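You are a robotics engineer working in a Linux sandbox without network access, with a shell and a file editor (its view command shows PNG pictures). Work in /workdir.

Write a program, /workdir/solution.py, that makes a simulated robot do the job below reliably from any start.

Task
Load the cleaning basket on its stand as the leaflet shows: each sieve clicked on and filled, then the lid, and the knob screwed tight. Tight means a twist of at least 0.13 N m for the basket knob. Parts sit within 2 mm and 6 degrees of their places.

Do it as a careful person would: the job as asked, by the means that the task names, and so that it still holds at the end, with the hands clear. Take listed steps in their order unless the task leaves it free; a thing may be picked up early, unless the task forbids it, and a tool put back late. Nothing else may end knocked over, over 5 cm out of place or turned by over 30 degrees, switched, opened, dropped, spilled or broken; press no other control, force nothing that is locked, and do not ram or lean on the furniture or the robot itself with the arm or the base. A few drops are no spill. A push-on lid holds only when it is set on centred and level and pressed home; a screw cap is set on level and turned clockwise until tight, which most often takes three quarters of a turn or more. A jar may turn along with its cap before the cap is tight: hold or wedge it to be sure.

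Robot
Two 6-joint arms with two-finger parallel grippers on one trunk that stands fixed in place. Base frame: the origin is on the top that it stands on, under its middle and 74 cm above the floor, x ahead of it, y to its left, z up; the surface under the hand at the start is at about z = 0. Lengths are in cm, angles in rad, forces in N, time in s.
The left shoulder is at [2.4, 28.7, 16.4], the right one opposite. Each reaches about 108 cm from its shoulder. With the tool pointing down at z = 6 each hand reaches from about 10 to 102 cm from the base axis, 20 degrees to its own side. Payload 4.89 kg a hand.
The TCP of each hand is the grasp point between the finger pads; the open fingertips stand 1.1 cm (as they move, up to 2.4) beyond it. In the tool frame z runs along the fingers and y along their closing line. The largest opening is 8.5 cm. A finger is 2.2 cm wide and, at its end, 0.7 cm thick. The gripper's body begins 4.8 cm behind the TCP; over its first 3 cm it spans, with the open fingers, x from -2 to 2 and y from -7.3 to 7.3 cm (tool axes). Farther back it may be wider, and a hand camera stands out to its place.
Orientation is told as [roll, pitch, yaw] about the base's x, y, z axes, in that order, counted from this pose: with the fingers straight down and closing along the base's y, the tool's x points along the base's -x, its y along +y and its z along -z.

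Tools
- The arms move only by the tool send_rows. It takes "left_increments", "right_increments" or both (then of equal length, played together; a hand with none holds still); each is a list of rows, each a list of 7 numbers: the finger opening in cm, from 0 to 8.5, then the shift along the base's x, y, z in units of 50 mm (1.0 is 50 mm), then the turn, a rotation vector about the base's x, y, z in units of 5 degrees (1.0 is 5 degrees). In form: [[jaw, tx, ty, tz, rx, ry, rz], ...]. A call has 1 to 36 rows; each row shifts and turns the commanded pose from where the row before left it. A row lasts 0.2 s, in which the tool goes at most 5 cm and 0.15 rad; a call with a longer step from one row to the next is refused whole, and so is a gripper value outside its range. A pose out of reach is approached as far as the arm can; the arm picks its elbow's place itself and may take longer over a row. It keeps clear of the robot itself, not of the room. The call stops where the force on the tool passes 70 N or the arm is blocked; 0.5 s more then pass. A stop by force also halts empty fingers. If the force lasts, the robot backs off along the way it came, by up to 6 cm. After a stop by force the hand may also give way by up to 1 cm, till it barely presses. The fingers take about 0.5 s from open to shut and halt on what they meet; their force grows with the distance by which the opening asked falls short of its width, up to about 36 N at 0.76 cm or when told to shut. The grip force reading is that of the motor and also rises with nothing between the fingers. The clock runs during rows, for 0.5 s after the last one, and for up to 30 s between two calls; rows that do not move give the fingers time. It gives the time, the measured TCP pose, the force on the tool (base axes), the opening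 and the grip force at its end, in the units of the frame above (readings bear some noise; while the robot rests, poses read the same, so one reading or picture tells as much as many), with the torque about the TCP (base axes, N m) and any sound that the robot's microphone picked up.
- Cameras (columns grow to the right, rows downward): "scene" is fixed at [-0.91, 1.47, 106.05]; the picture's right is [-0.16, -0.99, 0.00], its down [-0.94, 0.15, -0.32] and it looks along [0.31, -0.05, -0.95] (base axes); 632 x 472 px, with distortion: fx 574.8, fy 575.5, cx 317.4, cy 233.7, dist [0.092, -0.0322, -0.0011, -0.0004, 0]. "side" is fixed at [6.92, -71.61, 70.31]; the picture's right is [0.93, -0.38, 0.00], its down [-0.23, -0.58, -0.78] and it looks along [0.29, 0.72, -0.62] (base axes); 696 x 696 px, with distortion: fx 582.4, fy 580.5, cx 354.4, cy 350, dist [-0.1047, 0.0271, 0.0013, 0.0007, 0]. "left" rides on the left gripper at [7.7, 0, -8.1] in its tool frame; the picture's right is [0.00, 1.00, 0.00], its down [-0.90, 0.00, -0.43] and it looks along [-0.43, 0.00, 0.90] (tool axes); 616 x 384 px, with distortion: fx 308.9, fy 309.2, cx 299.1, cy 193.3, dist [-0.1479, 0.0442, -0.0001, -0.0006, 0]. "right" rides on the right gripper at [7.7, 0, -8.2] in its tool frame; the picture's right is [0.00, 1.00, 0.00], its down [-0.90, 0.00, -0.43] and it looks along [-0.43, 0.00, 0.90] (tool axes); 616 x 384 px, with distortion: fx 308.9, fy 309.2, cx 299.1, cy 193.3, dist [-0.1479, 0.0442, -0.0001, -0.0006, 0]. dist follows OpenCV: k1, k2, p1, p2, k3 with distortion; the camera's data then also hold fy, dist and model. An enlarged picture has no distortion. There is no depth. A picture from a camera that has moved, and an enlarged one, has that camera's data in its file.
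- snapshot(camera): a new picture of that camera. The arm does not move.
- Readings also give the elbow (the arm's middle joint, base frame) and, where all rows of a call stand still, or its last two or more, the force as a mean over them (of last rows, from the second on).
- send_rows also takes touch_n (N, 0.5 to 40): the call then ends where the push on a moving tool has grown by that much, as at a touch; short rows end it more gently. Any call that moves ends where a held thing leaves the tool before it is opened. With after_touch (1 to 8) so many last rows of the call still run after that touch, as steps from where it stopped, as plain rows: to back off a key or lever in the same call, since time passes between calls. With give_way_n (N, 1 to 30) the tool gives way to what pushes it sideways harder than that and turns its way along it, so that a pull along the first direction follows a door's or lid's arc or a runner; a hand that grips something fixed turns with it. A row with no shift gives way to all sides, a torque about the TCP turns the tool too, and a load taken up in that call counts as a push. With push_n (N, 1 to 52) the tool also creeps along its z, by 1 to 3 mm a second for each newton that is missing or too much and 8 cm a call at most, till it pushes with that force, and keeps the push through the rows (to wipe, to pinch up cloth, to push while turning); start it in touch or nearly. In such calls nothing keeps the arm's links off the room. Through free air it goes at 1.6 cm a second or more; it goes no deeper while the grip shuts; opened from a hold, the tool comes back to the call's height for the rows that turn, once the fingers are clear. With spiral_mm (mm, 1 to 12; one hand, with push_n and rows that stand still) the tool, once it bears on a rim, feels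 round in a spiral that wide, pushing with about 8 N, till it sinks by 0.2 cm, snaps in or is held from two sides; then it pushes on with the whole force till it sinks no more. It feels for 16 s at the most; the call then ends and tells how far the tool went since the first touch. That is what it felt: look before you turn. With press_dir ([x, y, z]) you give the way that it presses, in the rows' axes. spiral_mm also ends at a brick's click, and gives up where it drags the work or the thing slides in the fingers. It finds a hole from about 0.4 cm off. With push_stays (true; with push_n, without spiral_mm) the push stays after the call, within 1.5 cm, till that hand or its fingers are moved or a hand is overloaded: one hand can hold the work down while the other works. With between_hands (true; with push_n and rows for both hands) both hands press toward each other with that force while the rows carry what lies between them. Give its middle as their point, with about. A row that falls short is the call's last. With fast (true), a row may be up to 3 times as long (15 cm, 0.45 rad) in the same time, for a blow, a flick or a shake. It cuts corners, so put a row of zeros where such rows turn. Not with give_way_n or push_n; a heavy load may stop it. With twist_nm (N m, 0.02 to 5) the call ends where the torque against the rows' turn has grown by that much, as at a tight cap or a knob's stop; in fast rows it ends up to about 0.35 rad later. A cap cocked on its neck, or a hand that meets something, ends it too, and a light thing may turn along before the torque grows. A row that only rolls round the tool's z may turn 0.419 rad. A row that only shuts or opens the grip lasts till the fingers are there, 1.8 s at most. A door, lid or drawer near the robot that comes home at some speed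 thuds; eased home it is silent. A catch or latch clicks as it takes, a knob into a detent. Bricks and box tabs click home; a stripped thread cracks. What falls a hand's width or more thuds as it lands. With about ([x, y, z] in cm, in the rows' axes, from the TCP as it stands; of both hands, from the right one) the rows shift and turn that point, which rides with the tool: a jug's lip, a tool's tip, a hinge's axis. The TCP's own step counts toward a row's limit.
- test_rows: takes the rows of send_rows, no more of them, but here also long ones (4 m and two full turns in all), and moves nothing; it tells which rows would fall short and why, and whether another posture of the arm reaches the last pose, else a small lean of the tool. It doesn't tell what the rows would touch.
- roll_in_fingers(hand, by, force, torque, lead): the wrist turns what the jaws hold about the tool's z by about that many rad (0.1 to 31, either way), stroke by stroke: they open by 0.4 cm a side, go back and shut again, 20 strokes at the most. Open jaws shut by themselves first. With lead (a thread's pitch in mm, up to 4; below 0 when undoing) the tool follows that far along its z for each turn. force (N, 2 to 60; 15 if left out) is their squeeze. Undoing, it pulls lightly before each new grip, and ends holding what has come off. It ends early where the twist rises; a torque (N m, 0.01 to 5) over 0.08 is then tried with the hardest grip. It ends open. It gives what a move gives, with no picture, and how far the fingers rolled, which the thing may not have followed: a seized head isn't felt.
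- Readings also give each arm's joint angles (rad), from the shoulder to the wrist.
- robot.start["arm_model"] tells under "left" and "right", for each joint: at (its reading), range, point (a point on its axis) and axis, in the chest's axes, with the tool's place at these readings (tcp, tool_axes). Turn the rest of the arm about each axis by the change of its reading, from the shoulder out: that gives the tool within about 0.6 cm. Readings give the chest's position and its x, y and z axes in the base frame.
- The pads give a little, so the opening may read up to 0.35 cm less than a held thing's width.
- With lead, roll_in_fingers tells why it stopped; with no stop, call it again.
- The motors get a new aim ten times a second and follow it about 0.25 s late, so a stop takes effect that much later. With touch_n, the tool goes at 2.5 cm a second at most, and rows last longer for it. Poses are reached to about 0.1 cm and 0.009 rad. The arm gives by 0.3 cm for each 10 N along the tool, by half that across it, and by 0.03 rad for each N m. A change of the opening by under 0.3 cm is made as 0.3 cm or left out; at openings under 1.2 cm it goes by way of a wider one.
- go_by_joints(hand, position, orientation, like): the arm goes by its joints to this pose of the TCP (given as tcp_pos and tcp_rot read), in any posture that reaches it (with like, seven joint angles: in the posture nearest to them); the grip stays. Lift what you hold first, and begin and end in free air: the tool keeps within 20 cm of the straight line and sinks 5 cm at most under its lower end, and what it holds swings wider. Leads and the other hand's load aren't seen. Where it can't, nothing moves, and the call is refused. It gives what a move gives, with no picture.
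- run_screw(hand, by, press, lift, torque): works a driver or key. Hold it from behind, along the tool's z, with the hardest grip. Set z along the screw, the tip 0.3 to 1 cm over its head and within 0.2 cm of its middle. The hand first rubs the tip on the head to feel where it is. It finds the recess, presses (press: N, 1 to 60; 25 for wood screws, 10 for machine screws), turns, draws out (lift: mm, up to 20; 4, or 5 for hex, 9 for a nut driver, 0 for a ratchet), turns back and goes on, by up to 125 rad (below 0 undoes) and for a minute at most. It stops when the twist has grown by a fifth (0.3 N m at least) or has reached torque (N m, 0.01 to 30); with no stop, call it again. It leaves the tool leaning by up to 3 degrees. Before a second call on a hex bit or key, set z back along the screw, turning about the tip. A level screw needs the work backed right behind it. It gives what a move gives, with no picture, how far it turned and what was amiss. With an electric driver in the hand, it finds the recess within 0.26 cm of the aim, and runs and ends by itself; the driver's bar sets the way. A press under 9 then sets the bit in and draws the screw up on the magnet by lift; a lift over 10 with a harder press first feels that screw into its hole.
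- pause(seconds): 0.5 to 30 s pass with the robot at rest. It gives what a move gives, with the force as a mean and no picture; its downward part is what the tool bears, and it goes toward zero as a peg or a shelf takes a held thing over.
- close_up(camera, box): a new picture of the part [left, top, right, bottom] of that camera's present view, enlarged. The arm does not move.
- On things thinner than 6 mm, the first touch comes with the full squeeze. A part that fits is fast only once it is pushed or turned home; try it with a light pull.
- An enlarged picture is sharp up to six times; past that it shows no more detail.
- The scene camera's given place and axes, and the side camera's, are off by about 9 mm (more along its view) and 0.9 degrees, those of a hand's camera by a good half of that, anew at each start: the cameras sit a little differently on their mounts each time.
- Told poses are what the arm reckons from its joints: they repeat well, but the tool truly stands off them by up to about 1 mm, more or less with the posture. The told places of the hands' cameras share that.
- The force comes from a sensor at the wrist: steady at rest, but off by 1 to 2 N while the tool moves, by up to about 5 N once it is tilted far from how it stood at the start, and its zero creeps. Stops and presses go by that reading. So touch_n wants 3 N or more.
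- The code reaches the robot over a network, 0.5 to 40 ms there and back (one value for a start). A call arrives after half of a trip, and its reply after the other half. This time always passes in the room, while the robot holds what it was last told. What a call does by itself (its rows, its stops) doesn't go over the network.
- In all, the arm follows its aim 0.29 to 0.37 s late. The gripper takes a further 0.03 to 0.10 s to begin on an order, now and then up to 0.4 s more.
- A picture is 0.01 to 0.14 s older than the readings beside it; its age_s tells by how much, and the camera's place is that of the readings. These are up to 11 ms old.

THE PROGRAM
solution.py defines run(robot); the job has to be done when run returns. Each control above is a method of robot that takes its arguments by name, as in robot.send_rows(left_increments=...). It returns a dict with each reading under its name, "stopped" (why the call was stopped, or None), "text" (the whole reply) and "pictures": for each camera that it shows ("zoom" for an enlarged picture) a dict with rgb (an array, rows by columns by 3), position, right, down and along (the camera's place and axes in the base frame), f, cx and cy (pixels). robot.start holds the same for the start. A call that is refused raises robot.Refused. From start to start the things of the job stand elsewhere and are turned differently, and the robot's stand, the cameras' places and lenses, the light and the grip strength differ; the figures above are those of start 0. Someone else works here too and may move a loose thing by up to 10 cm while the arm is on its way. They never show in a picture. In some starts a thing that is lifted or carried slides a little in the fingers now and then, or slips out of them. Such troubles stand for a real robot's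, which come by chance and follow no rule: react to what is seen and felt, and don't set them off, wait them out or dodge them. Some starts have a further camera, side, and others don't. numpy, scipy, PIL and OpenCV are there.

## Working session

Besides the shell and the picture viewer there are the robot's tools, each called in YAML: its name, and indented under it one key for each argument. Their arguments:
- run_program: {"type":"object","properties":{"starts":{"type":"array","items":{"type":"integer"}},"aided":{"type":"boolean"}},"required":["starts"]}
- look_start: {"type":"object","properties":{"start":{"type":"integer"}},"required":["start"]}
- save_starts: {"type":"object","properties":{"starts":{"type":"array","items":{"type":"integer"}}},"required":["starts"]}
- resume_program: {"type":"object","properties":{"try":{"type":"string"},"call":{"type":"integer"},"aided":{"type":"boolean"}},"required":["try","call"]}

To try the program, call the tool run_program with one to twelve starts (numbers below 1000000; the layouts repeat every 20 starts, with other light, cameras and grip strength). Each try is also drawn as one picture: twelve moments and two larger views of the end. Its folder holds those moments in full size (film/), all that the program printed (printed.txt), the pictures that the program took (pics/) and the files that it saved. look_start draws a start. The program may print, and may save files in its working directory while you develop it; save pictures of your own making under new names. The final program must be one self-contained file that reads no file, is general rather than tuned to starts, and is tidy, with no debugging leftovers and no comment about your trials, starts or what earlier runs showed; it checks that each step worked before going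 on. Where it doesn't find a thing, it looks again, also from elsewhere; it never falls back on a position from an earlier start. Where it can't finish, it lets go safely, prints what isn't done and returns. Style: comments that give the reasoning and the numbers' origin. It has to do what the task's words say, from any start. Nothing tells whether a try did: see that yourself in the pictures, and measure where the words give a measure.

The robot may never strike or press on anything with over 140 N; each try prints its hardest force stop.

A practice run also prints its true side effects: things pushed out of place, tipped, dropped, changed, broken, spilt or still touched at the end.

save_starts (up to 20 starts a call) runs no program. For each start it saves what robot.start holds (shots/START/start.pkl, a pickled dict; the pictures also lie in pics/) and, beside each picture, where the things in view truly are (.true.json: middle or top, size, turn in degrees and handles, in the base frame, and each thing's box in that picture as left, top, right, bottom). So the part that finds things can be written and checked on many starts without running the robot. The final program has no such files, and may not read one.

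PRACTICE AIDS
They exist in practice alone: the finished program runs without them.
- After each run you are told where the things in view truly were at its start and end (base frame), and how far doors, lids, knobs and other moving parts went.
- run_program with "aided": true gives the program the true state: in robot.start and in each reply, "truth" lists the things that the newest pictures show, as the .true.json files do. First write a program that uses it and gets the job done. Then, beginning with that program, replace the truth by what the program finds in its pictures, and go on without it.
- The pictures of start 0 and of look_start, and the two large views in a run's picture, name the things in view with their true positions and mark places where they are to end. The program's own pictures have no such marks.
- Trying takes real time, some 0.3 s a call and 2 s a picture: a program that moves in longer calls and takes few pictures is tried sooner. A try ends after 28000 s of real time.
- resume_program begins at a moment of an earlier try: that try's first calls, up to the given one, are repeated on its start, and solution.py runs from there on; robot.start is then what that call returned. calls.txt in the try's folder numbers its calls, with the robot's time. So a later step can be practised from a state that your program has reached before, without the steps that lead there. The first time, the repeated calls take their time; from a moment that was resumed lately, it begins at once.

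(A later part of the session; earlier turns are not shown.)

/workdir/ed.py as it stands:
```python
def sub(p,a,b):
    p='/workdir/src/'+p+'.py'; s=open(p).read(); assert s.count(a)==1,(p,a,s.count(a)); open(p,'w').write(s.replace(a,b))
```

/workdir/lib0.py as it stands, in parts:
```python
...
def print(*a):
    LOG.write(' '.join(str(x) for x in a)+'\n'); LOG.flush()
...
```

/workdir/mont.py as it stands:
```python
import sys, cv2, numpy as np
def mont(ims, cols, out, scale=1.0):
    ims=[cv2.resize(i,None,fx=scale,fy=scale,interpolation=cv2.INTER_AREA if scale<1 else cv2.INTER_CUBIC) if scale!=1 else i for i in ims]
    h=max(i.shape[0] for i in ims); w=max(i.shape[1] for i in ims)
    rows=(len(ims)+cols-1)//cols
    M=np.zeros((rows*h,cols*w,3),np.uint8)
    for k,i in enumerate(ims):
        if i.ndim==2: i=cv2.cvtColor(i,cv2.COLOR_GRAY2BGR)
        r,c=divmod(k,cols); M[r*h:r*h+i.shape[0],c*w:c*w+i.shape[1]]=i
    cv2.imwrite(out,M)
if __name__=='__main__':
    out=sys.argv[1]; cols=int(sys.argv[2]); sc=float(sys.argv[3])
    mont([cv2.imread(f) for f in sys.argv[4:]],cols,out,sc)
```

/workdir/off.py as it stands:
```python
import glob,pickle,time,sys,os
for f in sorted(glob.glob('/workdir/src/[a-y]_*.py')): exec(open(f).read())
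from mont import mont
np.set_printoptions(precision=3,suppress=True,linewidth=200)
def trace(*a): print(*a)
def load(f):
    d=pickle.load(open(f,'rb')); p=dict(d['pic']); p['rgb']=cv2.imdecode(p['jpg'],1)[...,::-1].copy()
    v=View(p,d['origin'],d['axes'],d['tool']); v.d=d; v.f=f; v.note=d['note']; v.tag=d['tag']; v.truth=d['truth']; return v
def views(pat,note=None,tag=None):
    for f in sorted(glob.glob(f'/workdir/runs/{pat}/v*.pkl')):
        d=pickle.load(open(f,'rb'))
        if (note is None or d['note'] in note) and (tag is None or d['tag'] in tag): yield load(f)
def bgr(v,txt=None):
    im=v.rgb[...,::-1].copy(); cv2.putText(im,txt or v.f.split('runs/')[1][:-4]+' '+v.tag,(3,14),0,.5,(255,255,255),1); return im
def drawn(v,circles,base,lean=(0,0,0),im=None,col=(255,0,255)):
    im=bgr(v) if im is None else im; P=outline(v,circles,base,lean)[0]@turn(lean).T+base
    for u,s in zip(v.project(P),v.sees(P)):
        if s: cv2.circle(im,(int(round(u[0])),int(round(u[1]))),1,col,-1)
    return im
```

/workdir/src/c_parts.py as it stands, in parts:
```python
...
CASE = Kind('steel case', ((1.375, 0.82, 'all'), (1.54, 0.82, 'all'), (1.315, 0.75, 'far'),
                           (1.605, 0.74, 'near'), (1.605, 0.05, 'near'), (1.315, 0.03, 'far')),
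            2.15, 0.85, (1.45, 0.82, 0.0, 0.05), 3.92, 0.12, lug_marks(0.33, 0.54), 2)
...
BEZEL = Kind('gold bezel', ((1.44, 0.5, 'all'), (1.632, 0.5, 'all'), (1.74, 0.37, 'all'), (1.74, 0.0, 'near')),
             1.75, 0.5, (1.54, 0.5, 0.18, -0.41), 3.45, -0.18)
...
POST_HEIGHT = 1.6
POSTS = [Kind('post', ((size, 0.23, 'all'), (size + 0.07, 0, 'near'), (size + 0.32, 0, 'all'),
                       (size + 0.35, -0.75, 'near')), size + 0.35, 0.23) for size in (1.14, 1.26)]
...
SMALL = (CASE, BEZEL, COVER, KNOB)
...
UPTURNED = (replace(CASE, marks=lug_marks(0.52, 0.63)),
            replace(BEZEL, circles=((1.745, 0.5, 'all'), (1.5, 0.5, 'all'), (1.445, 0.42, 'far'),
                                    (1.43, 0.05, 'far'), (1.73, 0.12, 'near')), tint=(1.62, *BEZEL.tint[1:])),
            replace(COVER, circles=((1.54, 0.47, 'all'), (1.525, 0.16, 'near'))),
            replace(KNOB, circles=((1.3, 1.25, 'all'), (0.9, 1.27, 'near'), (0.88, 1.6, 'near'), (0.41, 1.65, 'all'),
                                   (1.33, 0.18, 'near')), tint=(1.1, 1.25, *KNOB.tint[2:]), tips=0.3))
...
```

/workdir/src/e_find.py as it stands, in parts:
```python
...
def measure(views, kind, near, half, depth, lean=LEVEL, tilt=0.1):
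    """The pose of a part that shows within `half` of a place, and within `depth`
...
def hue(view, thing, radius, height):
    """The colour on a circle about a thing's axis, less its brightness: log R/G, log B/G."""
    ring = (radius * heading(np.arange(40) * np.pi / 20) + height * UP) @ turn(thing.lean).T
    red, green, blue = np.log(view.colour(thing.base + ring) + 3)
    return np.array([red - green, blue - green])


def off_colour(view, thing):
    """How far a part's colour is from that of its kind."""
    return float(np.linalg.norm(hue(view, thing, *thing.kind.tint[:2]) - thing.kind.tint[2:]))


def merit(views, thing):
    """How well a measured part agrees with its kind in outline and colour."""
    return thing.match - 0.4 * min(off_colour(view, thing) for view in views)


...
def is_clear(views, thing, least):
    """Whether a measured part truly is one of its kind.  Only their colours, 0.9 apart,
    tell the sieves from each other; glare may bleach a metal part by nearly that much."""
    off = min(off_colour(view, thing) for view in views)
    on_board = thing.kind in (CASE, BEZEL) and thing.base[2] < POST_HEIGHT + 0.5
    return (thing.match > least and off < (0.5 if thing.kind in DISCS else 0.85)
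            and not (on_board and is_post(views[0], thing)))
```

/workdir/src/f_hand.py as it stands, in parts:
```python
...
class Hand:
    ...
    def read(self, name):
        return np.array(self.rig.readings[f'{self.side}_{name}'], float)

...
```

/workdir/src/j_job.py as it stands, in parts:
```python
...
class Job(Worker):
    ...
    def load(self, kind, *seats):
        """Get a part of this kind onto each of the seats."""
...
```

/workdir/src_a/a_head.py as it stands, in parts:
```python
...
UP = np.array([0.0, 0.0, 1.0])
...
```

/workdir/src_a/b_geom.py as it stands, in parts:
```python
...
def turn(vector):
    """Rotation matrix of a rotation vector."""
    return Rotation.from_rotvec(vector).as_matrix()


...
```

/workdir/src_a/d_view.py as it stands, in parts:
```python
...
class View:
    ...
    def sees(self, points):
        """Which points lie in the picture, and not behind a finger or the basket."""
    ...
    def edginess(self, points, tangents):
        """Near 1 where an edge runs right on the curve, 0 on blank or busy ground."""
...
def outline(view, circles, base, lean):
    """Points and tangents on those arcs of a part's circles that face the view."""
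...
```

```bash
cd /workdir && python - <<'E'
import pickle,numpy as np
np.set_printoptions(precision=2,suppress=True,linewidth=200)
R=pickle.load(open('/workdir/h2.pkl','rb'))
for k in ('gold bezel','basket knob'):
  print(k)
  for r in sorted(R,key=lambda r:(r[0],r[1],len(r[2]),r[3])):
    if r[0]==k and (len(r[2])==1): print(r[1],r[2][0],len(r[2]),r[3],*[f'| {m:.2f} z{z:.2f} {s}' for m,z,s,b in r[4]])
k='steel case'
for r in sorted(R,key=lambda r:(r[0],r[1],len(r[2]),r[3])):
    if r[0]==k: print(r[1],r[2][0],len(r[2]),r[3],*[f'| {m:.2f} {s[-1]:.2f} {np.degrees(b):.0f}' for m,z,s,b in r[4]])
E
```

```text
gold bezel
down 1/v093 1 16 | 0.51 z0.13 [0.49 0.12 0.92 0.51] | 0.72 z-0.06 [0.92 0.6  0.68 0.66 0.62]
down 1/v094 1 16 | 0.50 z0.06 [0.35 0.11 0.93 0.64] | 0.80 z-0.07 [0.95 0.73 0.82 0.75 0.69]
down 2/v072 1 16 | 0.52 z0.13 [0.49 0.05 0.98 0.53] | 0.85 z-0.14 [0.95 0.91 0.89 0.71 0.64]
down 2/v073 1 16 | 0.50 z0.13 [0.35 0.1  0.97 0.58] | 0.84 z-0.06 [0.97 0.76 0.89 0.8  0.68]
down 5/v076 1 16 | 0.51 z0.08 [0.38 0.02 0.98 0.75] | 0.87 z-0.02 [0.98 0.81 0.99 0.76 0.74]
down 5/v077 1 16 | 0.50 z0.17 [0.3  0.09 0.98 0.72] | 0.88 z-0.06 [0.98 0.8  0.98 0.78 0.77]
down 8/v080 1 16 | 0.50 z0.15 [0.42 0.1  0.98 0.48] | 0.84 z-0.06 [0.97 0.77 0.94 0.84 0.64]
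down 8/v081 1 16 | 0.52 z0.16 [0.37 0.12 0.98 0.65] | 0.84 z-0.02 [0.98 0.78 0.85 0.75 0.72]
down 3/v116 1 17 | 0.54 z0.12 [0.55 0.02 0.96 0.66] | 0.86 z-0.06 [0.96 0.84 0.84 0.83 0.73]
down 3/v117 1 17 | 0.53 z0.12 [0.48 0.03 0.98 0.67] | 0.87 z-0.07 [0.98 0.89 0.82 0.77 0.72]
down 9/v076 1 17 | 0.49 z0.08 [0.42 0.03 0.98 0.51] | 0.84 z-0.07 [0.98 0.82 0.97 0.78 0.53]
down 9/v077 1 17 | 0.49 z0.12 [0.34 0.09 0.96 0.58] | 0.85 z-0.09 [0.96 0.87 0.89 0.71 0.65]
down 1/v095 1 44 | 0.48 z0.43 [0.57 0.   0.99 0.21] | 0.73 z-0.48 [0.83 0.99 0.16 0.89 0.4 ]
down 2/v074 1 44 | 0.47 z0.43 [0.48 0.01 0.99 0.26] | 0.79 z-0.22 [0.99 0.93 0.51 0.84 0.33]
down 3/v118 1 44 | 0.54 z0.02 [0.71 0.   0.71 0.96] | 0.73 z-0.23 [0.81 0.81 0.39 0.59 0.85]
down 5/v078 1 44 | 0.53 z-0.23 [0.27 0.27 0.94 0.68] | 0.90 z-0.24 [0.97 0.87 0.93 0.87 0.82]
down 8/v082 1 44 | 0.46 z0.05 [0.44 0.02 0.99 0.29] | 0.86 z-0.23 [0.96 0.97 0.63 0.89 0.65]
down 9/v078 1 44 | 0.49 z0.50 [0.66 0.07 0.57 0.85] | 0.89 z-0.43 [0.96 0.96 0.87 0.85 0.69]
up 1/v104 1 16 | 0.81 z-0.05 [0.88 0.76 0.82 0.77] | 0.58 z-0.23 [0.81 0.41 0.05 0.67 0.8 ]
up 1/v105 1 16 | 0.80 z-0.05 [0.88 0.79 0.77 0.73] | 0.53 z-0.15 [0.79 0.25 0.15 0.59 0.79]
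up 2/v081 1 16 | 0.81 z-0.08 [0.91 0.93 0.65 0.7 ] | 0.52 z-0.23 [0.68 0.4  0.09 0.62 0.74]
up 2/v082 1 16 | 0.84 z-0.10 [0.94 0.92 0.72 0.71] | 0.52 z-0.24 [0.75 0.39 0.04 0.45 0.78]
up 5/v087 1 16 | 0.82 z-0.01 [0.92 0.92 0.66 0.79] | 0.51 z-0.26 [0.69 0.38 0.02 0.5  0.83]
up 5/v088 1 16 | 0.83 z-0.06 [0.98 0.86 0.67 0.84] | 0.53 z-0.28 [0.72 0.42 0.08 0.48 0.82]
up 8/v091 1 16 | 0.81 z-0.06 [0.97 0.77 0.76 0.67] | 0.49 z-0.22 [0.75 0.41 0.02 0.23 0.77]
up 8/v092 1 16 | 0.79 z-0.06 [0.96 0.76 0.73 0.68] | 0.53 z-0.28 [0.76 0.42 0.16 0.36 0.77]
up 9/v087 1 16 | 0.81 z-0.12 [0.98 0.8  0.69 0.75] | 0.50 z-0.38 [0.69 0.41 0.11 0.32 0.79]
up 9/v088 1 16 | 0.83 z-0.03 [0.98 0.9  0.71 0.67] | 0.48 z-0.28 [0.7  0.4  0.03 0.28 0.77]
up 3/v127 1 17 | 0.84 z-0.02 [0.92 0.95 0.69 0.76] | 0.52 z-0.19 [0.69 0.41 0.03 0.62 0.76]
up 3/v128 1 17 | 0.82 z-0.04 [0.91 0.95 0.66 0.74] | 0.49 z-0.21 [0.66 0.36 0.05 0.55 0.74]
up 8/v093 1 43 | 0.87 z-0.20 [0.86 0.88 0.87 0.86] | 0.58 z-0.48 [0.86 0.41 0.02 0.46 0.91]
up 1/v106 1 44 | 0.93 z-0.14 [0.99 0.99 0.8  0.96] | 0.56 z-0.24 [0.73 0.27 0.11 0.82 0.95]
up 2/v083 1 44 | 0.93 z0.02 [0.99 0.99 0.88 0.81] | 0.53 z-0.25 [0.76 0.26 0.09 0.8  0.76]
up 3/v129 1 44 | 0.92 z0.04 [0.99 0.99 0.83 0.84] | 0.49 z-0.01 [0.76 0.02 0.66 0.39 0.81]
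up 5/v089 1 44 | 0.89 z-0.21 [0.89 0.94 0.9  0.8 ] | 0.55 z-0.26 [ 0.88  0.34 -0.01  0.39  0.94]
up 9/v089 1 44 | 0.88 z-0.01 [0.89 0.95 0.82 0.82] | 0.53 z-0.25 [ 0.79  0.38 -0.01  0.39  0.94]
basket knob
down 1/v137 1 16 | 0.66 z-0.16 [0.89 0.36 0.85 0.52] | 0.76 z0.07 [0.9  0.87 0.73 0.68 0.49]
down 1/v138 1 16 | 0.67 z-0.18 [0.87 0.34 0.81 0.67] | 0.79 z0.06 [0.87 0.8  0.84 0.74 0.65]
down 1/v159 1 16 | 0.66 z-0.23 [0.91 0.35 0.83 0.53] | 0.77 z0.04 [0.91 0.84 0.86 0.65 0.47]
down 1/v160 1 16 | 0.66 z-0.23 [0.86 0.37 0.76 0.64] | 0.75 z0.01 [0.86 0.77 0.88 0.57 0.65]
down 5/v116 1 16 | 0.71 z-0.32 [0.96 0.34 0.99 0.52] | 0.85 z-0.04 [0.96 0.99 0.98 0.78 0.48]
down 5/v117 1 16 | 0.69 z-0.24 [0.95 0.33 0.93 0.53] | 0.82 z0.03 [0.95 0.93 0.91 0.73 0.49]
down 8/v124 1 16 | 0.66 z-0.16 [0.96 0.24 0.74 0.66] | 0.78 z0.08 [0.96 0.75 0.61 0.66 0.66]
down 8/v125 1 16 | 0.71 z-0.20 [0.94 0.36 0.89 0.62] | 0.84 z0.09 [0.95 0.9  0.83 0.78 0.63]
down 2/v110 1 17 | 0.65 z-0.25 [0.96 0.25 0.64 0.65] | 0.79 z-0.00 [0.96 0.66 0.74 0.75 0.65]
down 2/v111 1 17 | 0.67 z-0.22 [0.94 0.36 0.74 0.54] | 0.80 z0.05 [0.94 0.77 0.92 0.76 0.47]
down 9/v123 1 17 | 0.64 z-0.24 [0.94 0.37 0.64 0.48] | 0.75 z0.04 [0.93 0.67 0.76 0.73 0.47]
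down 9/v124 1 17 | 0.67 z-0.27 [0.94 0.3  0.87 0.53] | 0.81 z0.05 [0.94 0.89 0.83 0.83 0.45]
down 1/v139 1 44 | 0.70 z-0.28 [0.94 0.17 0.98 0.79] | 0.91 z-0.24 [0.95 0.98 0.94 0.85 0.82]
down 1/v161 1 44 | 0.68 z-0.49 [0.95 0.13 0.98 0.77] | 0.91 z-0.24 [0.95 0.98 0.95 0.84 0.79]
down 5/v118 1 44 | 0.68 z-0.47 [0.97 0.12 0.98 0.74] | 0.91 z-0.22 [0.97 0.98 0.97 0.82 0.77]
down 8/v126 1 44 | 0.71 z-0.27 [0.98 0.23 0.99 0.69] | 0.91 z-0.02 [0.98 0.99 0.98 0.86 0.69]
down 9/v125 1 44 | 0.70 z-0.29 [0.98 0.21 0.99 0.66] | 0.91 z-0.03 [0.98 1.   0.98 0.91 0.64]
down 2/v112 1 45 | 0.72 z-0.29 [0.97 0.32 0.99 0.6 ] | 0.90 z-0.04 [0.97 0.99 0.95 0.89 0.63]
up 1/v148 1 16 | 0.79 z-0.02 [0.92 0.7  0.85 0.64] | 0.63 z0.19 [0.92 0.88 0.59 0.   0.61]
up 1/v149 1 16 | 0.71 z-0.05 [0.83 0.54 0.81 0.65] | 0.61 z0.21 [0.83 0.86 0.56 0.01 0.67]
up 1/v170 1 16 | 0.76 z-0.11 [0.93 0.61 0.78 0.65] | 0.66 z0.17 [0.93 0.86 0.57 0.1  0.65]
up 1/v171 1 16 | 0.75 z-0.05 [0.85 0.6  0.93 0.6 ] | 0.64 z0.22 [0.84 0.94 0.66 0.07 0.59]
up 2/v121 1 16 | 0.80 z-0.03 [0.97 0.74 0.74 0.61] | 0.62 z0.20 [ 0.97  0.83  0.6  -0.11  0.59]
up 2/v122 1 16 | 0.76 z-0.01 [0.9  0.63 0.67 0.74] | 0.63 z0.22 [ 0.9   0.81  0.66 -0.08  0.7 ]
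up 5/v125 1 16 | 0.85 z-0.01 [0.91 0.91 0.86 0.61] | 0.64 z0.17 [ 0.92  0.92  0.66 -0.03  0.6 ]
up 5/v126 1 16 | 0.83 z-0.03 [0.93 0.85 0.76 0.63] | 0.64 z0.17 [0.94 0.88 0.56 0.03 0.6 ]
up 8/v135 1 16 | 0.78 z-0.03 [0.97 0.68 0.7  0.64] | 0.63 z0.22 [ 0.97  0.84  0.63 -0.14  0.66]
up 8/v136 1 16 | 0.76 z-0.03 [0.94 0.63 0.76 0.62] | 0.62 z0.23 [ 0.94  0.84  0.62 -0.08  0.61]
up 9/v134 1 17 | 0.77 z-0.09 [0.92 0.7  0.79 0.53] | 0.65 z0.17 [0.92 0.94 0.61 0.07 0.56]
up 9/v135 1 17 | 0.78 z-0.07 [0.92 0.72 0.78 0.56] | 0.61 z0.20 [0.92 0.84 0.54 0.   0.55]
up 1/v150 1 44 | 0.87 z-0.23 [0.95 0.72 0.99 0.84] | 0.68 z-0.21 [0.96 0.99 0.39 0.01 0.85]
up 1/v172 1 44 | 0.88 z-0.24 [0.95 0.76 0.97 0.83] | 0.68 z-0.21 [0.96 0.98 0.38 0.05 0.8 ]
up 2/v123 1 44 | 0.89 z-0.21 [0.99 0.99 1.   0.41] | 0.66 z0.04 [0.99 1.   0.7  0.02 0.42]
up 5/v127 1 44 | 0.92 z-0.21 [0.99 0.99 1.   0.59] | 0.64 z-0.19 [0.99 1.   0.38 0.01 0.55]
up 8/v137 1 44 | 0.95 z-0.03 [0.99 0.99 0.99 0.78] | 0.72 z0.04 [0.99 0.99 0.68 0.03 0.74]
up 9/v136 1 45 | 0.93 z-0.04 [0.97 0.99 0.99 0.71] | 0.70 z-0.20 [ 0.99  0.99  0.83 -0.08  0.63]
down 1/v115 1 16 | 0.70 0.53 32 | 0.70 0.75 30
down 1/v116 1 16 | 0.70 0.40 30 | 0.70 0.62 30
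down 2/v090 1 16 | 0.84 0.49 32 | 0.84 0.78 30
down 2/v091 1 16 | 0.84 0.37 30 | 0.84 0.58 30
down 3/v138 1 16 | 0.77 0.41 29 | 0.77 0.66 30
down 3/v139 1 16 | 0.79 0.44 30 | 0.79 0.71 30
down 5/v096 1 16 | 0.81 0.48 31 | 0.81 0.67 30
down 5/v097 1 16 | 0.80 0.35 30 | 0.80 0.57 30
down 8/v102 1 16 | 0.80 0.51 31 | 0.80 0.73 30
down 8/v103 1 16 | 0.76 0.44 30 | 0.76 0.69 30
down 9/v101 1 17 | 0.81 0.48 32 | 0.81 0.74 30
down 9/v102 1 17 | 0.81 0.47 30 | 0.81 0.70 30
down 1/v117 1 44 | 0.72 0.51 30 | 0.72 0.60 30
down 2/v092 1 44 | 0.79 0.55 30 | 0.79 0.60 30
down 3/v140 1 44 | 0.74 0.48 30 | 0.74 0.64 30
down 5/v098 1 44 | 0.84 0.47 29 | 0.84 0.64 29
down 8/v104 1 44 | 0.78 0.46 30 | 0.78 0.72 30
down 9/v103 1 44 | 0.85 0.37 31 | 0.85 0.76 30
down 1/v113 2 17 | 0.54 0.41 30 | 0.54 0.55 30
down 3/v136 2 17 | 0.77 0.37 30 | 0.77 0.60 30
down 8/v100 2 17 | 0.63 0.38 30 | 0.63 0.58 30
down 9/v099 2 17 | 0.79 0.39 30 | 0.79 0.57 30
down 8/v098 2 24 | 0.63 0.69 30 | 0.63 0.75 30
down 1/v111 2 25 | 0.67 0.66 30 | 0.67 0.76 30
down 2/v088 2 25 | 0.60 0.62 30 | 0.60 0.70 30
down 3/v134 2 25 | 0.65 0.66 30 | 0.65 0.82 30
down 5/v094 2 25 | 0.69 0.62 30 | 0.69 0.79 30
down 9/v097 2 25 | 0.67 0.63 30 | 0.67 0.81 30
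up 1/v126 1 16 | 0.71 0.83 30 | 0.71 0.34 31
up 1/v127 1 16 | 0.72 0.70 30 | 0.72 0.52 30
up 2/v099 1 16 | 0.86 0.82 30 | 0.86 0.39 30
up 2/v100 1 16 | 0.83 0.68 30 | 0.83 0.59 30
up 5/v105 1 16 | 0.84 0.83 30 | 0.84 0.28 30
up 5/v106 1 16 | 0.79 0.65 30 | 0.79 0.59 30
up 8/v113 1 16 | 0.86 0.83 121 | 0.86 0.38 121
up 8/v114 1 16 | 0.76 0.72 120 | 0.76 0.64 120
up 9/v112 1 16 | 0.86 0.79 120 | 0.86 0.35 120
up 9/v113 1 16 | 0.82 0.72 120 | 0.82 0.55 120
up 3/v149 1 17 | 0.92 0.88 120 | 0.92 0.38 120
up 3/v150 1 17 | 0.79 0.76 120 | 0.79 0.67 120
up 8/v115 1 43 | 0.79 0.73 120 | 0.79 0.43 118
up 1/v128 1 44 | 0.68 0.67 30 | 0.68 0.55 30
up 2/v101 1 44 | 0.77 0.72 30 | 0.77 0.67 30
up 3/v151 1 44 | 0.83 0.74 120 | 0.83 0.46 118
up 5/v107 1 44 | 0.85 0.69 30 | 0.85 0.39 30
up 9/v114 1 44 | 0.78 0.66 120 | 0.78 0.56 120
up 1/v124 2 17 | 0.67 0.66 30 | 0.67 0.36 30
up 3/v147 2 17 | 0.80 0.87 120 | 0.80 0.28 120
up 8/v111 2 17 | 0.73 0.79 120 | 0.73 0.39 120
up 9/v110 2 17 | 0.71 0.63 120 | 0.71 0.38 120
up 1/v122 2 25 | 0.67 0.74 30 | 0.67 0.64 30
up 2/v097 2 25 | 0.63 0.69 30 | 0.63 0.48 30
up 3/v145 2 25 | 0.65 0.75 120 | 0.65 0.58 120
up 5/v103 2 25 | 0.69 0.72 30 | 0.69 0.49 30
up 8/v109 2 25 | 0.66 0.75 120 | 0.66 0.51 120
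up 9/v108 2 25 | 0.66 0.84 120 | 0.66 0.62 120
```

```bash
cd /workdir && cat ed.py && python - <<'E'
from ed import sub
sub('e_find','''def is_post(view, ring):''','''def evidence(views, thing):
    """How strongly the views speak for a measured shape.  Unlike its match this grows with
    the number of edges that show, so it tells a face with many from one with few."""
    total = 0.0
    for view in views:
        parts = [outline(view, thing.kind.circles, thing.base, thing.lean)]
        for fold in range(thing.kind.folds if thing.kind.marks else 0):
            spin = turn((thing.bearing + 2 * np.pi * fold / thing.kind.folds) * UP)
            parts.append([part @ spin.T for part in thing.kind.marks])
        points, tangents = (np.concatenate(part) @ turn(thing.lean).T for part in zip(*parts))
        # An edge that is there scores 0.6 or more, one that isn't about 0.1.
        total += view.edginess((points + thing.base)[None], tangents[None]).sum()
        total -= 0.35 * view.sees(points + thing.base).sum()
    return total


def is_post(view, ring):''')
E
cat > h3.py <<'E'
from off import *
from multiprocessing import Pool
ALL=SMALL+UPTURNED
def one(a):
    f,spot,label=a; v=load(f)
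    res=[measure([v],k,spot,1.2,1.1,tilt=0.05) for k in ALL]
    return f.split('runs/')[1][:-4],label,[(t.match,merit([v],t),evidence([v],t),t.base[2],is_clear([v],t,0.6)) for t in res]
if __name__=='__main__':
    jobs=[]
    for f in sorted(glob.glob('/workdir/runs/031_*/v*.pkl')):
        d=pickle.load(open(f,'rb')); n=d['note']
        if n and n[0] in('up','down') and d['tag']=='_looks' and d['origin'][2]>40:
            b=np.array(n[2]); s=b+0.3*UP-d['origin']; jobs.append((f,d['origin']+s*(1.2-d['origin'][2])/s[2]-0.3*UP,n[0]+' '+n[1]))
    # survey spots of start 3 (posts among them)
    import re
    L=open('/workdir/runs/031_start3/log.txt').read().split('\n')
    for a,b in zip(L,L[1:]):
        if 'survey' in a and 'recognise' in b and float(a.split()[0])>200:
            m=[float(x) for x in re.findall(r"', ([-0-9.]+),",b)]
            if max(m)>0.25 and len(m)==4 and 'steel' in b:
                jobs.append((f'/workdir/runs/031_start3/v{int(a.split()[2]):03d}.pkl',np.array(b.split('[')[1].split(']')[0].split(),float),'survey'))
    R=Pool(2).map(one,jobs)
    for f,l,r in sorted(R,key=lambda r:r[1]):
        print(f[9:],l[:11].ljust(11),*[f'|{m:.2f} {me:.2f} {e:4.0f}{"*" if c else " "}' for m,me,e,z,c in r])
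E
time python h3.py
```

```text
def sub(p,a,b):
    p='/workdir/src/'+p+'.py'; s=open(p).read(); assert s.count(a)==1,(p,a,s.count(a)); open(p,'w').write(s.replace(a,b))
1/v139 down basket |0.32 0.22  -41  |0.29 0.17  -10  |0.29 0.07   -8  |0.70 0.64   38* |0.32 0.22  -45  |0.27 0.13  -12  |0.41 0.21    4  |0.91 0.85   66*
1/v161 down basket |0.32 0.22  -44  |0.28 0.15  -11  |0.31 0.09   -6  |0.69 0.62   37* |0.32 0.22  -40  |0.26 0.12  -14  |0.37 0.19    2  |0.91 0.85   65*
2/v112 down basket |0.37 0.27  -36  |0.26 0.10  -14  |0.35 0.19   -0  |0.72 0.71   40* |0.37 0.27  -34  |0.28 0.08  -12  |0.48 0.32    9  |0.90 0.89   64*
5/v118 down basket |0.33 0.25  -41  |0.29 0.16  -10  |0.30 0.15   -6  |0.68 0.67   36* |0.33 0.25  -40  |0.23 0.09  -20  |0.37 0.20    1  |0.91 0.90   66*
8/v126 down basket |0.32 0.15  -44  |0.33 0.20   -2  |0.31 0.16   -6  |0.71 0.71   40* |0.32 0.15  -49  |0.24 0.07  -17  |0.41 0.25    4  |0.91 0.90   65*
9/v125 down basket |0.32 0.20  -46  |0.28 0.15  -11  |0.28 0.13  -10  |0.70 0.68   38* |0.32 0.20  -46  |0.23 0.09  -19  |0.42 0.28    5  |0.91 0.89   66*
1/v058 down copper |0.43 0.21  -28  |0.39 0.26    7  |0.25 0.23  -13  |0.22 0.03  -14  |0.43 0.21  -33  |0.35 0.21   -0  |0.75 0.71   26* |0.14 -0.02  -24 
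1/v073 down copper |0.43 0.21  -29  |0.39 0.25    6  |0.84 0.79   66* |0.53 0.37   20  |0.43 0.21  -30  |0.34 0.20   -2  |0.81 0.77   30* |0.40 0.24    6 
2/v054 down copper |0.37 0.31  -43  |0.38 0.23    5  |0.46 0.45   15  |0.40 0.22    5  |0.37 0.31  -39  |0.37 0.20    3  |0.82 0.81   31* |0.32 0.15   -3 
3/v061 down copper |0.41 0.24  -36  |0.45 0.38   16  |0.39 0.38    5  |0.22 0.03  -14  |0.41 0.24  -36  |0.37 0.19    4  |0.78 0.77   28* |0.23 0.05  -14 
3/v096 down copper |0.40 0.22  -37  |0.42 0.23   11  |0.41 0.40    8  |0.26 0.07  -10  |0.40 0.22  -38  |0.37 0.18    3  |0.78 0.77   28* |0.20 0.02  -17 
5/v056 down copper |0.46 0.29  -25  |0.34 0.17   -2  |0.59 0.56   32  |0.43 0.23    8  |0.46 0.29  -25  |0.40 0.21    7  |0.80 0.77   30* |0.34 0.14   -1 
8/v060 down copper |0.46 0.27  -22  |0.37 0.20    2  |0.53 0.51   24  |0.38 0.20    3  |0.46 0.27  -23  |0.42 0.26   11  |0.86 0.85   34* |0.29 0.11   -8 
9/v056 down copper |0.44 0.25  -26  |0.34 0.19   -1  |0.24 0.23  -15  |0.25 0.07  -12  |0.44 0.25  -27  |0.37 0.21    4  |0.84 0.83   32* |0.25 0.07  -12 
1/v095 down gold b |0.50 0.37  -23  |0.54 0.38   30  |0.29 0.16   -8  |0.34 0.12   -1  |0.50 0.37  -26  |0.76 0.59   64* |0.49 0.36    9  |0.31 0.08   -5 
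2/v074 down gold b |0.45 0.33  -29  |0.50 0.33   23  |0.34 0.20   -2  |0.36 0.11    1  |0.45 0.33  -32  |0.80 0.63   70* |0.48 0.31    8  |0.32 0.08   -3 
3/v118 down gold b |0.35 0.30  -51  |0.55 0.37   32  |0.29 0.13   -8  |0.34 0.09   -1  |0.35 0.30  -52  |0.78 0.60   67* |0.55 0.39   13  |0.26 0.00  -11 
5/v078 down gold b |0.37 0.20  -39  |0.55 0.52   31  |0.32 0.14   -4  |0.32 0.05   -3  |0.37 0.20  -42  |0.90 0.89   86* |0.52 0.36   11  |0.29 0.02   -7 
8/v082 down gold b |0.43 0.25  -33  |0.52 0.49   27  |0.35 0.16    0  |0.38 0.11    3  |0.43 0.25  -32  |0.87 0.84   81* |0.51 0.31   10  |0.36 0.09    1 
9/v078 down gold b |0.39 0.23  -37  |0.51 0.50   24  |0.30 0.12   -7  |0.37 0.12    3  |0.39 0.23  -40  |0.88 0.88   83* |0.52 0.34   11  |0.31 0.05   -5 
1/v117 down steel  |0.70 0.66   82* |0.36 0.19    1  |0.31 0.15   -5  |0.38 0.13    3  |0.70 0.66   94* |0.37 0.22    3  |0.62 0.44   18* |0.33 0.08   -3 
2/v092 down steel  |0.78 0.76   95* |0.36 0.17    1  |0.53 0.35   25  |0.45 0.17   11  |0.78 0.76  104* |0.45 0.26   15  |0.98 0.80   42* |0.44 0.16   10 
3/v140 down steel  |0.71 0.70   81* |0.38 0.17    5  |0.51 0.30   21  |0.42 0.13    8  |0.71 0.70  100* |0.42 0.21   10  |0.83 0.61   31* |0.27 -0.01   -9 
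5/v098 down steel  |0.80 0.79   91* |0.41 0.21    9  |0.54 0.33   26  |0.50 0.21   17  |0.80 0.79  118* |0.49 0.29   22  |0.89 0.69   36* |0.41 0.12    7 
8/v104 down steel  |0.78 0.76   89* |0.37 0.18    3  |0.50 0.29   20  |0.49 0.21   15  |0.78 0.76  127* |0.41 0.20    9  |0.87 0.67   34* |0.44 0.16   11 
9/v103 down steel  |0.81 0.80   76* |0.37 0.18    3  |0.50 0.31   20  |0.45 0.18   11  |0.81 0.80  135* |0.37 0.19    3  |0.85 0.65   33* |0.43 0.16   10 
3/v068 survey      |0.30 0.15  -49  |0.27 0.13  -13  |0.41 0.41    9  |0.42 0.25    8  |0.30 0.15  -49  |0.29 0.12  -10  |0.47 0.46    8  |0.32 0.15   -3 
3/v070 survey      |0.14 0.01  -74  |0.12 0.06  -36  |0.34 0.28   -2  |0.35 0.19   -0  |0.14 0.01  -73  |0.14 0.08  -33  |0.19 0.13  -10  |0.22 0.06  -16 
3/v071 survey      |0.13 0.01  -60  |0.27 0.26  -12  |0.12 0.05  -30  |0.10 0.02  -27  |0.13 0.01  -63  |0.23 0.17  -19  |0.16 0.10  -12  |0.10 -0.03  -29 
3/v154 survey      |0.41 0.34  -28  |0.31 0.16   -7  |0.41 0.27    8  |0.94 0.90   65* |0.41 0.34  -28  |0.28 0.09  -11  |0.54 0.37   12  |0.72 0.69   44*
3/v155 survey      |0.48 0.35  -23  |0.42 0.34   12  |0.35 0.28   -0  |0.34 0.15   -1  |0.48 0.35  -24  |0.49 0.41   22  |0.67 0.60   21* |0.31 0.13   -4 
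3/v156 survey      |0.56 0.43   -7  |0.59 0.52   39  |0.33 0.26   -3  |0.30 0.12   -6  |0.56 0.43   -7  |0.51 0.45   25  |0.76 0.69   27* |0.32 0.14   -3 
3/v158 survey      |0.38 0.23  -40  |0.32 0.16   -5  |0.22 0.21  -17  |0.49 0.32   16  |0.38 0.23  -42  |0.25 0.08  -16  |0.26 0.24   -6  |0.34 0.16   -1 
3/v164 survey      |0.13 -0.00  -55  |0.28 0.26  -11  |0.15 0.06  -27  |0.11 0.01  -27  |0.13 -0.00  -58  |0.21 0.16  -22  |0.18 0.10  -11  |0.12 0.01  -27 
3/v165 survey      |0.14 0.01  -72  |0.11 0.04  -38  |0.31 0.25   -5  |0.36 0.20    1  |0.14 0.01  -70  |0.12 0.06  -36  |0.16 0.09  -13  |0.20 0.04  -17 
3/v167 survey      |0.30 0.19  -45  |0.31 0.23   -6  |0.21 0.11  -19  |0.28 0.09   -8  |0.30 0.19  -42  |0.24 0.16  -17  |0.27 0.19   -5  |0.28 0.09   -8 
1/v150 up basket k |0.30 0.20  -49  |0.34 0.24   -2  |0.30 0.08   -7  |0.86 0.80   57* |0.30 0.20  -47  |0.26 0.17  -14  |0.43 0.24    5  |0.68 0.62   38*
1/v172 up basket k |0.30 0.20  -47  |0.31 0.19   -6  |0.29 0.06   -9  |0.88 0.81   58* |0.30 0.20  -47  |0.24 0.12  -17  |0.48 0.25    9  |0.68 0.62   39*
2/v123 up basket k |0.39 0.32  -38  |0.30 0.13   -9  |0.42 0.29    9  |0.89 0.74   59* |0.39 0.32  -33  |0.28 0.11  -11  |0.47 0.33    8  |0.67 0.52   37*
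5/v127 up basket k |0.35 0.30  -45  |0.28 0.10  -12  |0.46 0.29   15  |0.91 0.63   62* |0.35 0.30  -42  |0.26 0.07  -14  |0.49 0.34    9  |0.65 0.37   35*
8/v137 up basket k |0.34 0.27  -43  |0.31 0.14   -7  |0.37 0.24    3  |0.95 0.86   66* |0.34 0.27  -40  |0.28 0.10  -11  |0.44 0.31    6  |0.72 0.63   44*
9/v136 up basket k |0.35 0.27  -42  |0.28 0.14  -12  |0.36 0.21    2  |0.93 0.90   64* |0.35 0.27  -39  |0.25 0.09  -15  |0.44 0.28    6  |0.69 0.66   39*
1/v084 up copper c |0.42 0.21  -29  |0.40 0.26    8  |0.28 0.25  -10  |0.22 0.03  -14  |0.42 0.21  -31  |0.34 0.20   -2  |0.75 0.72   27* |0.15 -0.02  -24 
2/v065 up copper c |0.52 0.32  -18  |0.38 0.20    4  |0.88 0.87   71* |0.42 0.23    7  |0.52 0.32  -16  |0.37 0.21    4  |0.89 0.89   36* |0.38 0.20    4 
3/v107 up copper c |0.44 0.27  -29  |0.44 0.36   14  |0.90 0.89   74* |0.50 0.32   16  |0.44 0.27  -32  |0.41 0.23   10  |0.91 0.90   37* |0.41 0.23    7 
5/v067 up copper c |0.59 0.41   -6  |0.30 0.13   -7  |0.58 0.55   31  |0.40 0.19    6  |0.59 0.41   -4  |0.36 0.19    1  |0.86 0.83   34* |0.38 0.15    3 
8/v071 up copper c |0.57 0.36  -10  |0.32 0.18   -4  |0.64 0.63   39* |0.43 0.24    9  |0.57 0.36   -7  |0.40 0.23    6  |0.86 0.85   34* |0.40 0.21    6 
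9/v067 up copper c |0.43 0.25  -28  |0.36 0.28    1  |0.85 0.84   67* |0.45 0.27   11  |0.43 0.25  -27  |0.35 0.19    0  |0.82 0.81   31* |0.39 0.21    4 
1/v106 up gold bez |0.64 0.61    5* |0.93 0.76   91* |0.44 0.31   12  |0.38 0.15    3  |0.64 0.61    5* |0.49 0.35   22  |0.81 0.68   30* |0.35 0.12    0 
2/v083 up gold bez |0.63 0.61    5* |0.93 0.76   92* |0.42 0.26   10  |0.36 0.11    2  |0.63 0.61    4* |0.48 0.38   20  |0.80 0.64   30* |0.35 0.10   -0 
3/v129 up gold bez |0.60 0.58   -7* |0.92 0.74   90* |0.53 0.38   24  |0.35 0.09    0  |0.60 0.58   -5* |0.42 0.25   10  |0.98 0.83   42* |0.31 0.05   -5 
5/v089 up gold bez |0.54 0.36  -12  |0.90 0.88   86* |0.30 0.11   -6  |0.34 0.07   -1  |0.54 0.36  -12  |0.56 0.55   33  |0.80 0.60   30* |0.30 0.02   -6 
8/v093 up gold bez |0.52 0.30  -13  |0.88 0.86   83* |0.30 0.13   -7  |0.34 0.09   -1  |0.52 0.30  -12  |0.57 0.55   35  |0.58 0.40   15  |0.29 0.04   -6 
9/v089 up gold bez |0.54 0.34  -11  |0.89 0.88   85* |0.32 0.14   -4  |0.34 0.07   -1  |0.54 0.34  -13  |0.54 0.53   29  |0.78 0.60   29* |0.30 0.04   -5 
1/v128 up steel ca |0.66 0.63   92* |0.36 0.20    1  |0.32 0.17   -4  |0.37 0.12    3  |0.66 0.63   84* |0.40 0.26    8  |0.62 0.44   18* |0.39 0.14    5 
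2/v101 up steel ca |0.78 0.75  126* |0.36 0.17    1  |0.52 0.35   23  |0.46 0.18   12  |0.78 0.75  117* |0.45 0.26   15  |0.99 0.81   42* |0.44 0.17   10 
3/v151 up steel ca |0.78 0.78  134* |0.38 0.18    5  |0.33 0.12   -3  |0.42 0.13    8  |0.78 0.78   66* |0.37 0.19    4  |0.74 0.52   26* |0.41 0.12    7 
5/v107 up steel ca |0.84 0.82  133* |0.40 0.20    8  |0.53 0.33   25  |0.50 0.20   16  |0.84 0.82   92* |0.46 0.25   17  |0.87 0.67   34* |0.39 0.10    4 
8/v115 up steel ca |0.74 0.72  127* |0.38 0.19    5  |0.28 0.09   -9  |0.46 0.18   12  |0.74 0.72   64* |0.37 0.20    3  |0.68 0.48   22* |0.29 0.03   -7 
9/v114 up steel ca |0.76 0.74  115* |0.37 0.18    3  |0.48 0.29   17  |0.38 0.09    1  |0.76 0.74   98* |0.41 0.22   10  |0.99 0.80   42* |0.33 0.05   -3 
real	1m21.138s
user	2m34.042s
sys	0m0.767s
```

```bash
cd /workdir && python - <<'E'
from ed import sub
sub('e_find','''    """How strongly the views speak for a measured shape.  Unlike its match this grows with
    the number of edges that show, so it tells a face with many from one with few."""
    total = 0.0
''','''    """How strongly the views speak for a measured shape.  Unlike its merit this grows with
    the number of edges that show, so it tells a face with many from one with few."""
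    total = -50 * off_colour(views[0], thing)
''')
sub('e_find','''    return max(things, key=lambda thing: merit([view], thing))
''','''    return max(things, key=lambda thing: evidence([view], thing))
''')
sub('e_find','''    on_board = thing.kind in (CASE, BEZEL) and thing.base[2] < POST_HEIGHT + 0.5
''','''    on_board = (thing.kind in (CASE, BEZEL) or thing.upturned) and thing.base[2] < POST_HEIGHT + 0.5
''')
E
cat > h4.py <<'E'
from off import *
from multiprocessing import Pool
import re
ALL=SMALL+UPTURNED
def one(a):
    f,spot=a; v=load(f)
    res=[measure([v],k,spot,1.2,1.1,tilt=0.05) for k in ALL]
    ev=[evidence([v],t) for t in res]; t=res[int(np.argmax(ev))]; u=res[6]
    sight=u.base-v.origin; sh=u.base+sight*(POST_HEIGHT-u.base[2])/sight[2]
    pm=max(measure([v], post, sh, 1.1, 0.3).match for post in POSTS)
    old=max(res[:4],key=lambda t:merit([v],t))
    return f,spot,t.kind.name,t.upturned,t.match,max(ev),is_clear([v],t,0.6),old.kind.name,is_clear([v],old,0.6),u.match,pm,u.base[2],float(np.linalg.norm(hue(v,u,*u.kind.tint[:2])-hue(v,u,0.6,0.2)))
if __name__=='__main__':
    jobs=[]
    for lf in sorted(glob.glob('/workdir/runs/02[2-6]*/log.txt')+glob.glob('/workdir/runs/031_start3/log.txt')):
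        L=open(lf).read().split('\n')
        for a,b in zip(L,L[1:]):
            if 'survey' in a and 'view' in a and 'recognise' in b and float(a.split()[0])>200:
                m=[float(x) for x in re.findall(r"', ([-0-9.]+),",b)]
                f=lf[:-7]+f'v{int(a.split()[2]):03d}.pkl'
                if max(m)>0.4 and 'steel' in b and os.path.exists(f): jobs.append((f,np.array(b.split('[')[1].split(']')[0].split(),float)))
    print(len(jobs)); jobs=jobs[::max(1,len(jobs)//70)]
    R=Pool(2).map(one,jobs); pickle.dump(R,open('h4.pkl','wb'))
    for r in R: print(r[0].split('runs/')[1][:-4],r[1][:2].round(0),*[f'{x:.2f}' if isinstance(x,float) else str(x)[:6] for x in r[2:]])
E
time python h4.py
```

```text
413
023_start11/v072 [ 20. -18.] gold b False 0.87 57.28 True gold b True 0.72 0.68 -0.73 0.02
023_start11/v077 [ 24. -22.] copper False 0.83 62.43 True copper True 0.60 0.69 -0.36 0.32
023_start11/v153 [19. -9.] gold b True 0.53 22.84 False gold b False 0.59 0.90 -0.13 0.01
023_start11/v178 [ 20. -26.] copper True 0.58 12.79 False copper False 0.58 0.55 2.06 0.16
023_start11/v188 [ 11. -19.] copper True 0.68 13.52 False gold b False 0.68 0.84 -0.52 0.01
023_start11/v219 [ 24. -13.] copper True 0.65 13.34 False gold b False 0.65 0.89 1.71 0.01
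023_start11/v236 [ 15. -14.] copper True 0.84 23.90 True gold b False 0.84 0.78 -0.38 0.05
023_start2/v066 [ 37. -21.] gold b False 0.78 64.55 True gold b True 0.57 0.60 1.94 0.22
023_start2/v073 [ 33. -28.] steel  False 0.87 140.49 True steel  True 0.87 0.56 1.34 0.05
023_start3/v073 [ 28. -25.] gold b False 0.92 87.03 True gold b True 0.62 0.56 -0.03 0.03
023_start3/v169 [ 28. -25.] gold b False 0.55 22.11 False gold b False 0.74 0.97 1.99 0.01
023_start3/v208 [13. -0.] basket False 0.94 43.20 True basket True 0.52 0.50 0.38 0.06
023_start4/v087 [ 35. -23.] gold b False 0.77 63.66 True gold b True 0.51 0.60 0.92 0.11
023_start7/v077 [ 39. -13.] gold b False 0.79 68.39 True gold b True 0.50 0.61 0.84 0.02
023_start7/v083 [ 34. -19.] steel  False 0.85 156.92 True steel  True 0.86 0.55 1.55 0.04
024_start1/v157 [ 37. -19.] copper False 0.86 64.52 True copper True 0.84 0.54 1.40 0.03
024_start1/v165 [ 24. -22.] gold b True 0.55 25.03 False gold b False 0.68 0.97 0.87 0.02
024_start1/v254 [ 28. -30.] copper True 0.81 25.78 False gold b False 0.81 0.95 1.75 0.05
024_start1/v302 [ 30. -24.] copper True 0.74 20.72 False gold b False 0.74 0.95 1.76 0.01
024_start1/v314 [26. -9.] steel  False 0.58 58.44 False steel  False 0.78 0.34 0.26 0.04
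024_start1/v341 [ 27. -30.] copper True 0.75 21.54 False gold b False 0.75 0.88 2.04 0.04
024_start1/v358 [ 31. -18.] copper True 0.72 17.59 False gold b False 0.72 0.93 1.96 0.01
024_start1/v370 [ 23. -22.] gold b True 0.51 18.29 False gold b False 0.69 0.96 0.70 0.01
024_start1/v396 [29. -8.] gold b True 0.49 17.52 False gold b False 0.46 0.38 0.41 0.24
024_start1/v409 [ 32. -31.] basket False 0.41 -9.63 False basket False 0.27 0.21 1.44 0.00
024_start13/v089 [ 37. -26.] copper False 0.85 66.39 True copper True 0.62 0.50 2.02 0.07
024_start13/v106 [ 37. -26.] copper False 0.85 66.83 True copper True 0.87 0.64 1.45 0.04
024_start13/v190 [ 37. -20.] copper False 0.83 63.78 True copper True 0.59 0.59 1.39 0.06
024_start13/v211 [ 25. -20.] gold b True 0.53 20.77 False gold b False 0.58 0.98 1.39 0.01
024_start13/v290 [ 32. -20.] gold b False 0.80 69.91 True gold b True 0.47 0.59 1.97 0.14
024_start13/v334 [ 26. -20.] gold b True 0.51 18.84 False gold b False 0.64 0.98 0.83 0.02
024_start13/v428 [ 37. -20.] copper False 0.93 77.34 True copper True 0.89 0.46 1.50 0.03
024_start13/v436 [ 26. -26.] gold b True 0.55 22.32 False gold b False 0.60 0.98 1.38 0.01
024_start13/v487 [ 32. -26.] copper True 0.76 18.58 False gold b False 0.76 0.95 1.74 0.00
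024_start15/v059 [ 17. -16.] steel  False 0.77 112.49 True steel  True 0.97 0.53 0.08 0.06
024_start15/v102 [ 15. -24.] copper True 0.58 8.33 False gold b False 0.58 0.94 1.47 0.02
024_start15/v143 [ 23. -28.] copper True 0.77 21.86 False gold b False 0.77 0.97 1.78 0.01
024_start15/v195 [ 24. -34.] copper True 0.80 23.66 False gold b False 0.80 0.96 1.76 0.04
024_start15/v204 [ 17. -30.] gold b True 0.52 18.35 False gold b False 0.62 0.97 0.27 0.01
024_start15/v230 [ 23. -28.] copper True 0.98 34.97 True steel  False 0.98 0.92 1.97 0.02
024_start15/v253 [ 21. -22.] copper True 0.79 23.84 False gold b False 0.79 0.96 1.84 0.01
024_start15/v306 [ 24. -34.] copper True 0.80 24.00 False gold b False 0.80 0.96 1.77 0.05
024_start15/v313 [ 20. -36.] copper True 0.64 13.18 False copper False 0.64 0.95 -0.25 0.00
024_start15/v325 [ 23. -29.] copper True 0.62 13.15 False gold b False 0.62 0.92 1.95 0.02
024_start15/v344 [21. -3.] copper True 0.27 -7.35 False basket False 0.27 0.39 0.33 0.03
024_start15/v366 [20. -1.] copper False 0.83 62.75 True copper True 0.87 0.55 0.02 0.44
024_start15/v408 [21.  1.] copper False 0.78 51.90 True copper True 0.75 0.51 0.37 0.39
024_start15/v417 [ 24. -28.] copper True 0.78 21.85 False gold b False 0.78 0.96 1.78 0.01
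024_start15/v434 [ 25. -34.] copper True 0.74 20.18 False gold b False 0.74 0.89 1.74 0.04
024_start15/v452 [ 21. -23.] copper True 0.83 25.92 False gold b False 0.83 0.97 1.68 0.01
024_start15/v470 [25.  3.] basket False 0.92 33.79 True basket True 0.53 0.52 -0.29 0.09
024_start15/v480 [ 28. -26.] copper False 0.33 -7.68 False copper False 0.24 0.19 0.36 0.06
025_start25/v086 [ 30. -26.] gold b False 0.86 79.90 True gold b True 0.52 0.58 2.12 0.15
025_start25/v136 [ 30. -26.] gold b False 0.84 76.95 True gold b True 0.54 0.55 2.08 0.16
025_start25/v141 [ 27. -12.] gold b True 0.51 17.64 False gold b False 0.60 0.97 1.42 0.02
025_start28/v080 [ 25. -33.] copper True 0.64 11.03 False gold b False 0.64 0.96 0.27 0.02
025_start32/v102 [ 26. -15.] gold b True 0.60 28.20 True gold b False 0.72 0.68 -0.13 0.35
025_start32/v107 [ 10. -11.] steel  False 0.76 111.10 True steel  True 0.90 0.68 1.71 0.03
025_start32/v167 [ 23. -10.] gold b False 0.60 28.21 True gold b True 0.72 0.73 0.32 0.38
025_start32/v175 [ 14. -16.] copper True 0.77 20.21 False steel  False 0.77 0.94 1.49 0.02
025_start32/v203 [ 23. -10.] copper False 0.77 53.79 True copper True 0.93 0.62 1.50 0.33
025_start35/v095 [ 18. -30.] gold b True 0.52 16.48 False gold b False 0.59 0.97 0.41 0.01
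025_start35/v130 [ 28. -26.] copper False 0.88 69.32 True copper True 0.67 0.65 0.21 0.29
025_start38/v118 [ 37. -18.] copper False 0.91 71.97 True copper True 0.89 0.47 1.47 0.02
025_start38/v125 [ 32. -16.] copper True 0.72 15.05 False gold b False 0.72 0.96 1.75 0.01
025_start39/v090 [ 30. -17.] gold b False 0.85 77.59 True gold b True 0.64 0.60 0.44 0.03
026_start40/v074 [ 21. -22.] steel  False 0.81 148.72 True steel  True 0.82 0.77 1.74 0.05
026_start40/v095 [ 35. -18.] copper False 0.44 9.81 False copper False 0.45 0.59 0.35 0.05
026_start40/v114 [ 23. -16.] steel  False 0.87 160.74 True steel  True 0.77 0.63 1.71 0.05
026_start40/v261 [ 21. -22.] steel  False 0.82 152.56 True steel  True 0.85 0.75 1.70 0.04
026_start40/v266 [ 24. -29.] gold b False 0.92 78.29 True gold b True 0.67 0.59 0.33 0.01
026_start42/v094 [ 37. -21.] gold b False 0.80 68.56 True gold b True 0.55 0.59 2.00 0.23
026_start42/v120 [ 10. -10.] basket False 0.57 23.38 False basket False 0.35 0.46 0.37 0.48
026_start42/v134 [ 32. -28.] steel  False 0.92 145.47 True steel  True 0.79 0.52 1.59 0.04
026_start42/v182 [ 36. -15.] gold b False 0.84 75.42 True gold b True 0.47 0.60 1.99 0.02
026_start42/v268 [ 10. -10.] basket False 0.86 55.05 True basket True 0.37 0.45 0.86 0.35
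026_start42/v295 [ 31. -21.] steel  False 0.90 165.05 True steel  True 0.86 0.64 1.58 0.03
026_start42/v389 [17.  6.] basket False 0.93 29.45 True basket True 0.57 0.55 -0.18 0.07
026_start46/v123 [ 37. -10.] basket False 0.77 43.31 True basket True 0.33 0.40 -0.20 0.19
026_start46/v151 [ 23. -16.] gold b False 0.91 67.24 True gold b True 0.57 0.67 0.88 0.02
026_start46/v206 [ 20. -29.] copper False 0.53 21.17 False copper False 0.67 0.69 0.26 0.38
026_start50/v117 [ 11. -10.] basket False 0.90 59.62 True basket True 0.42 0.46 0.30 0.06
031_start3/v155 [ 22. -20.] copper True 0.67 12.28 False steel  False 0.67 0.96 1.41 0.03
real	1m53.274s
user	3m38.041s
sys	0m0.901s
```

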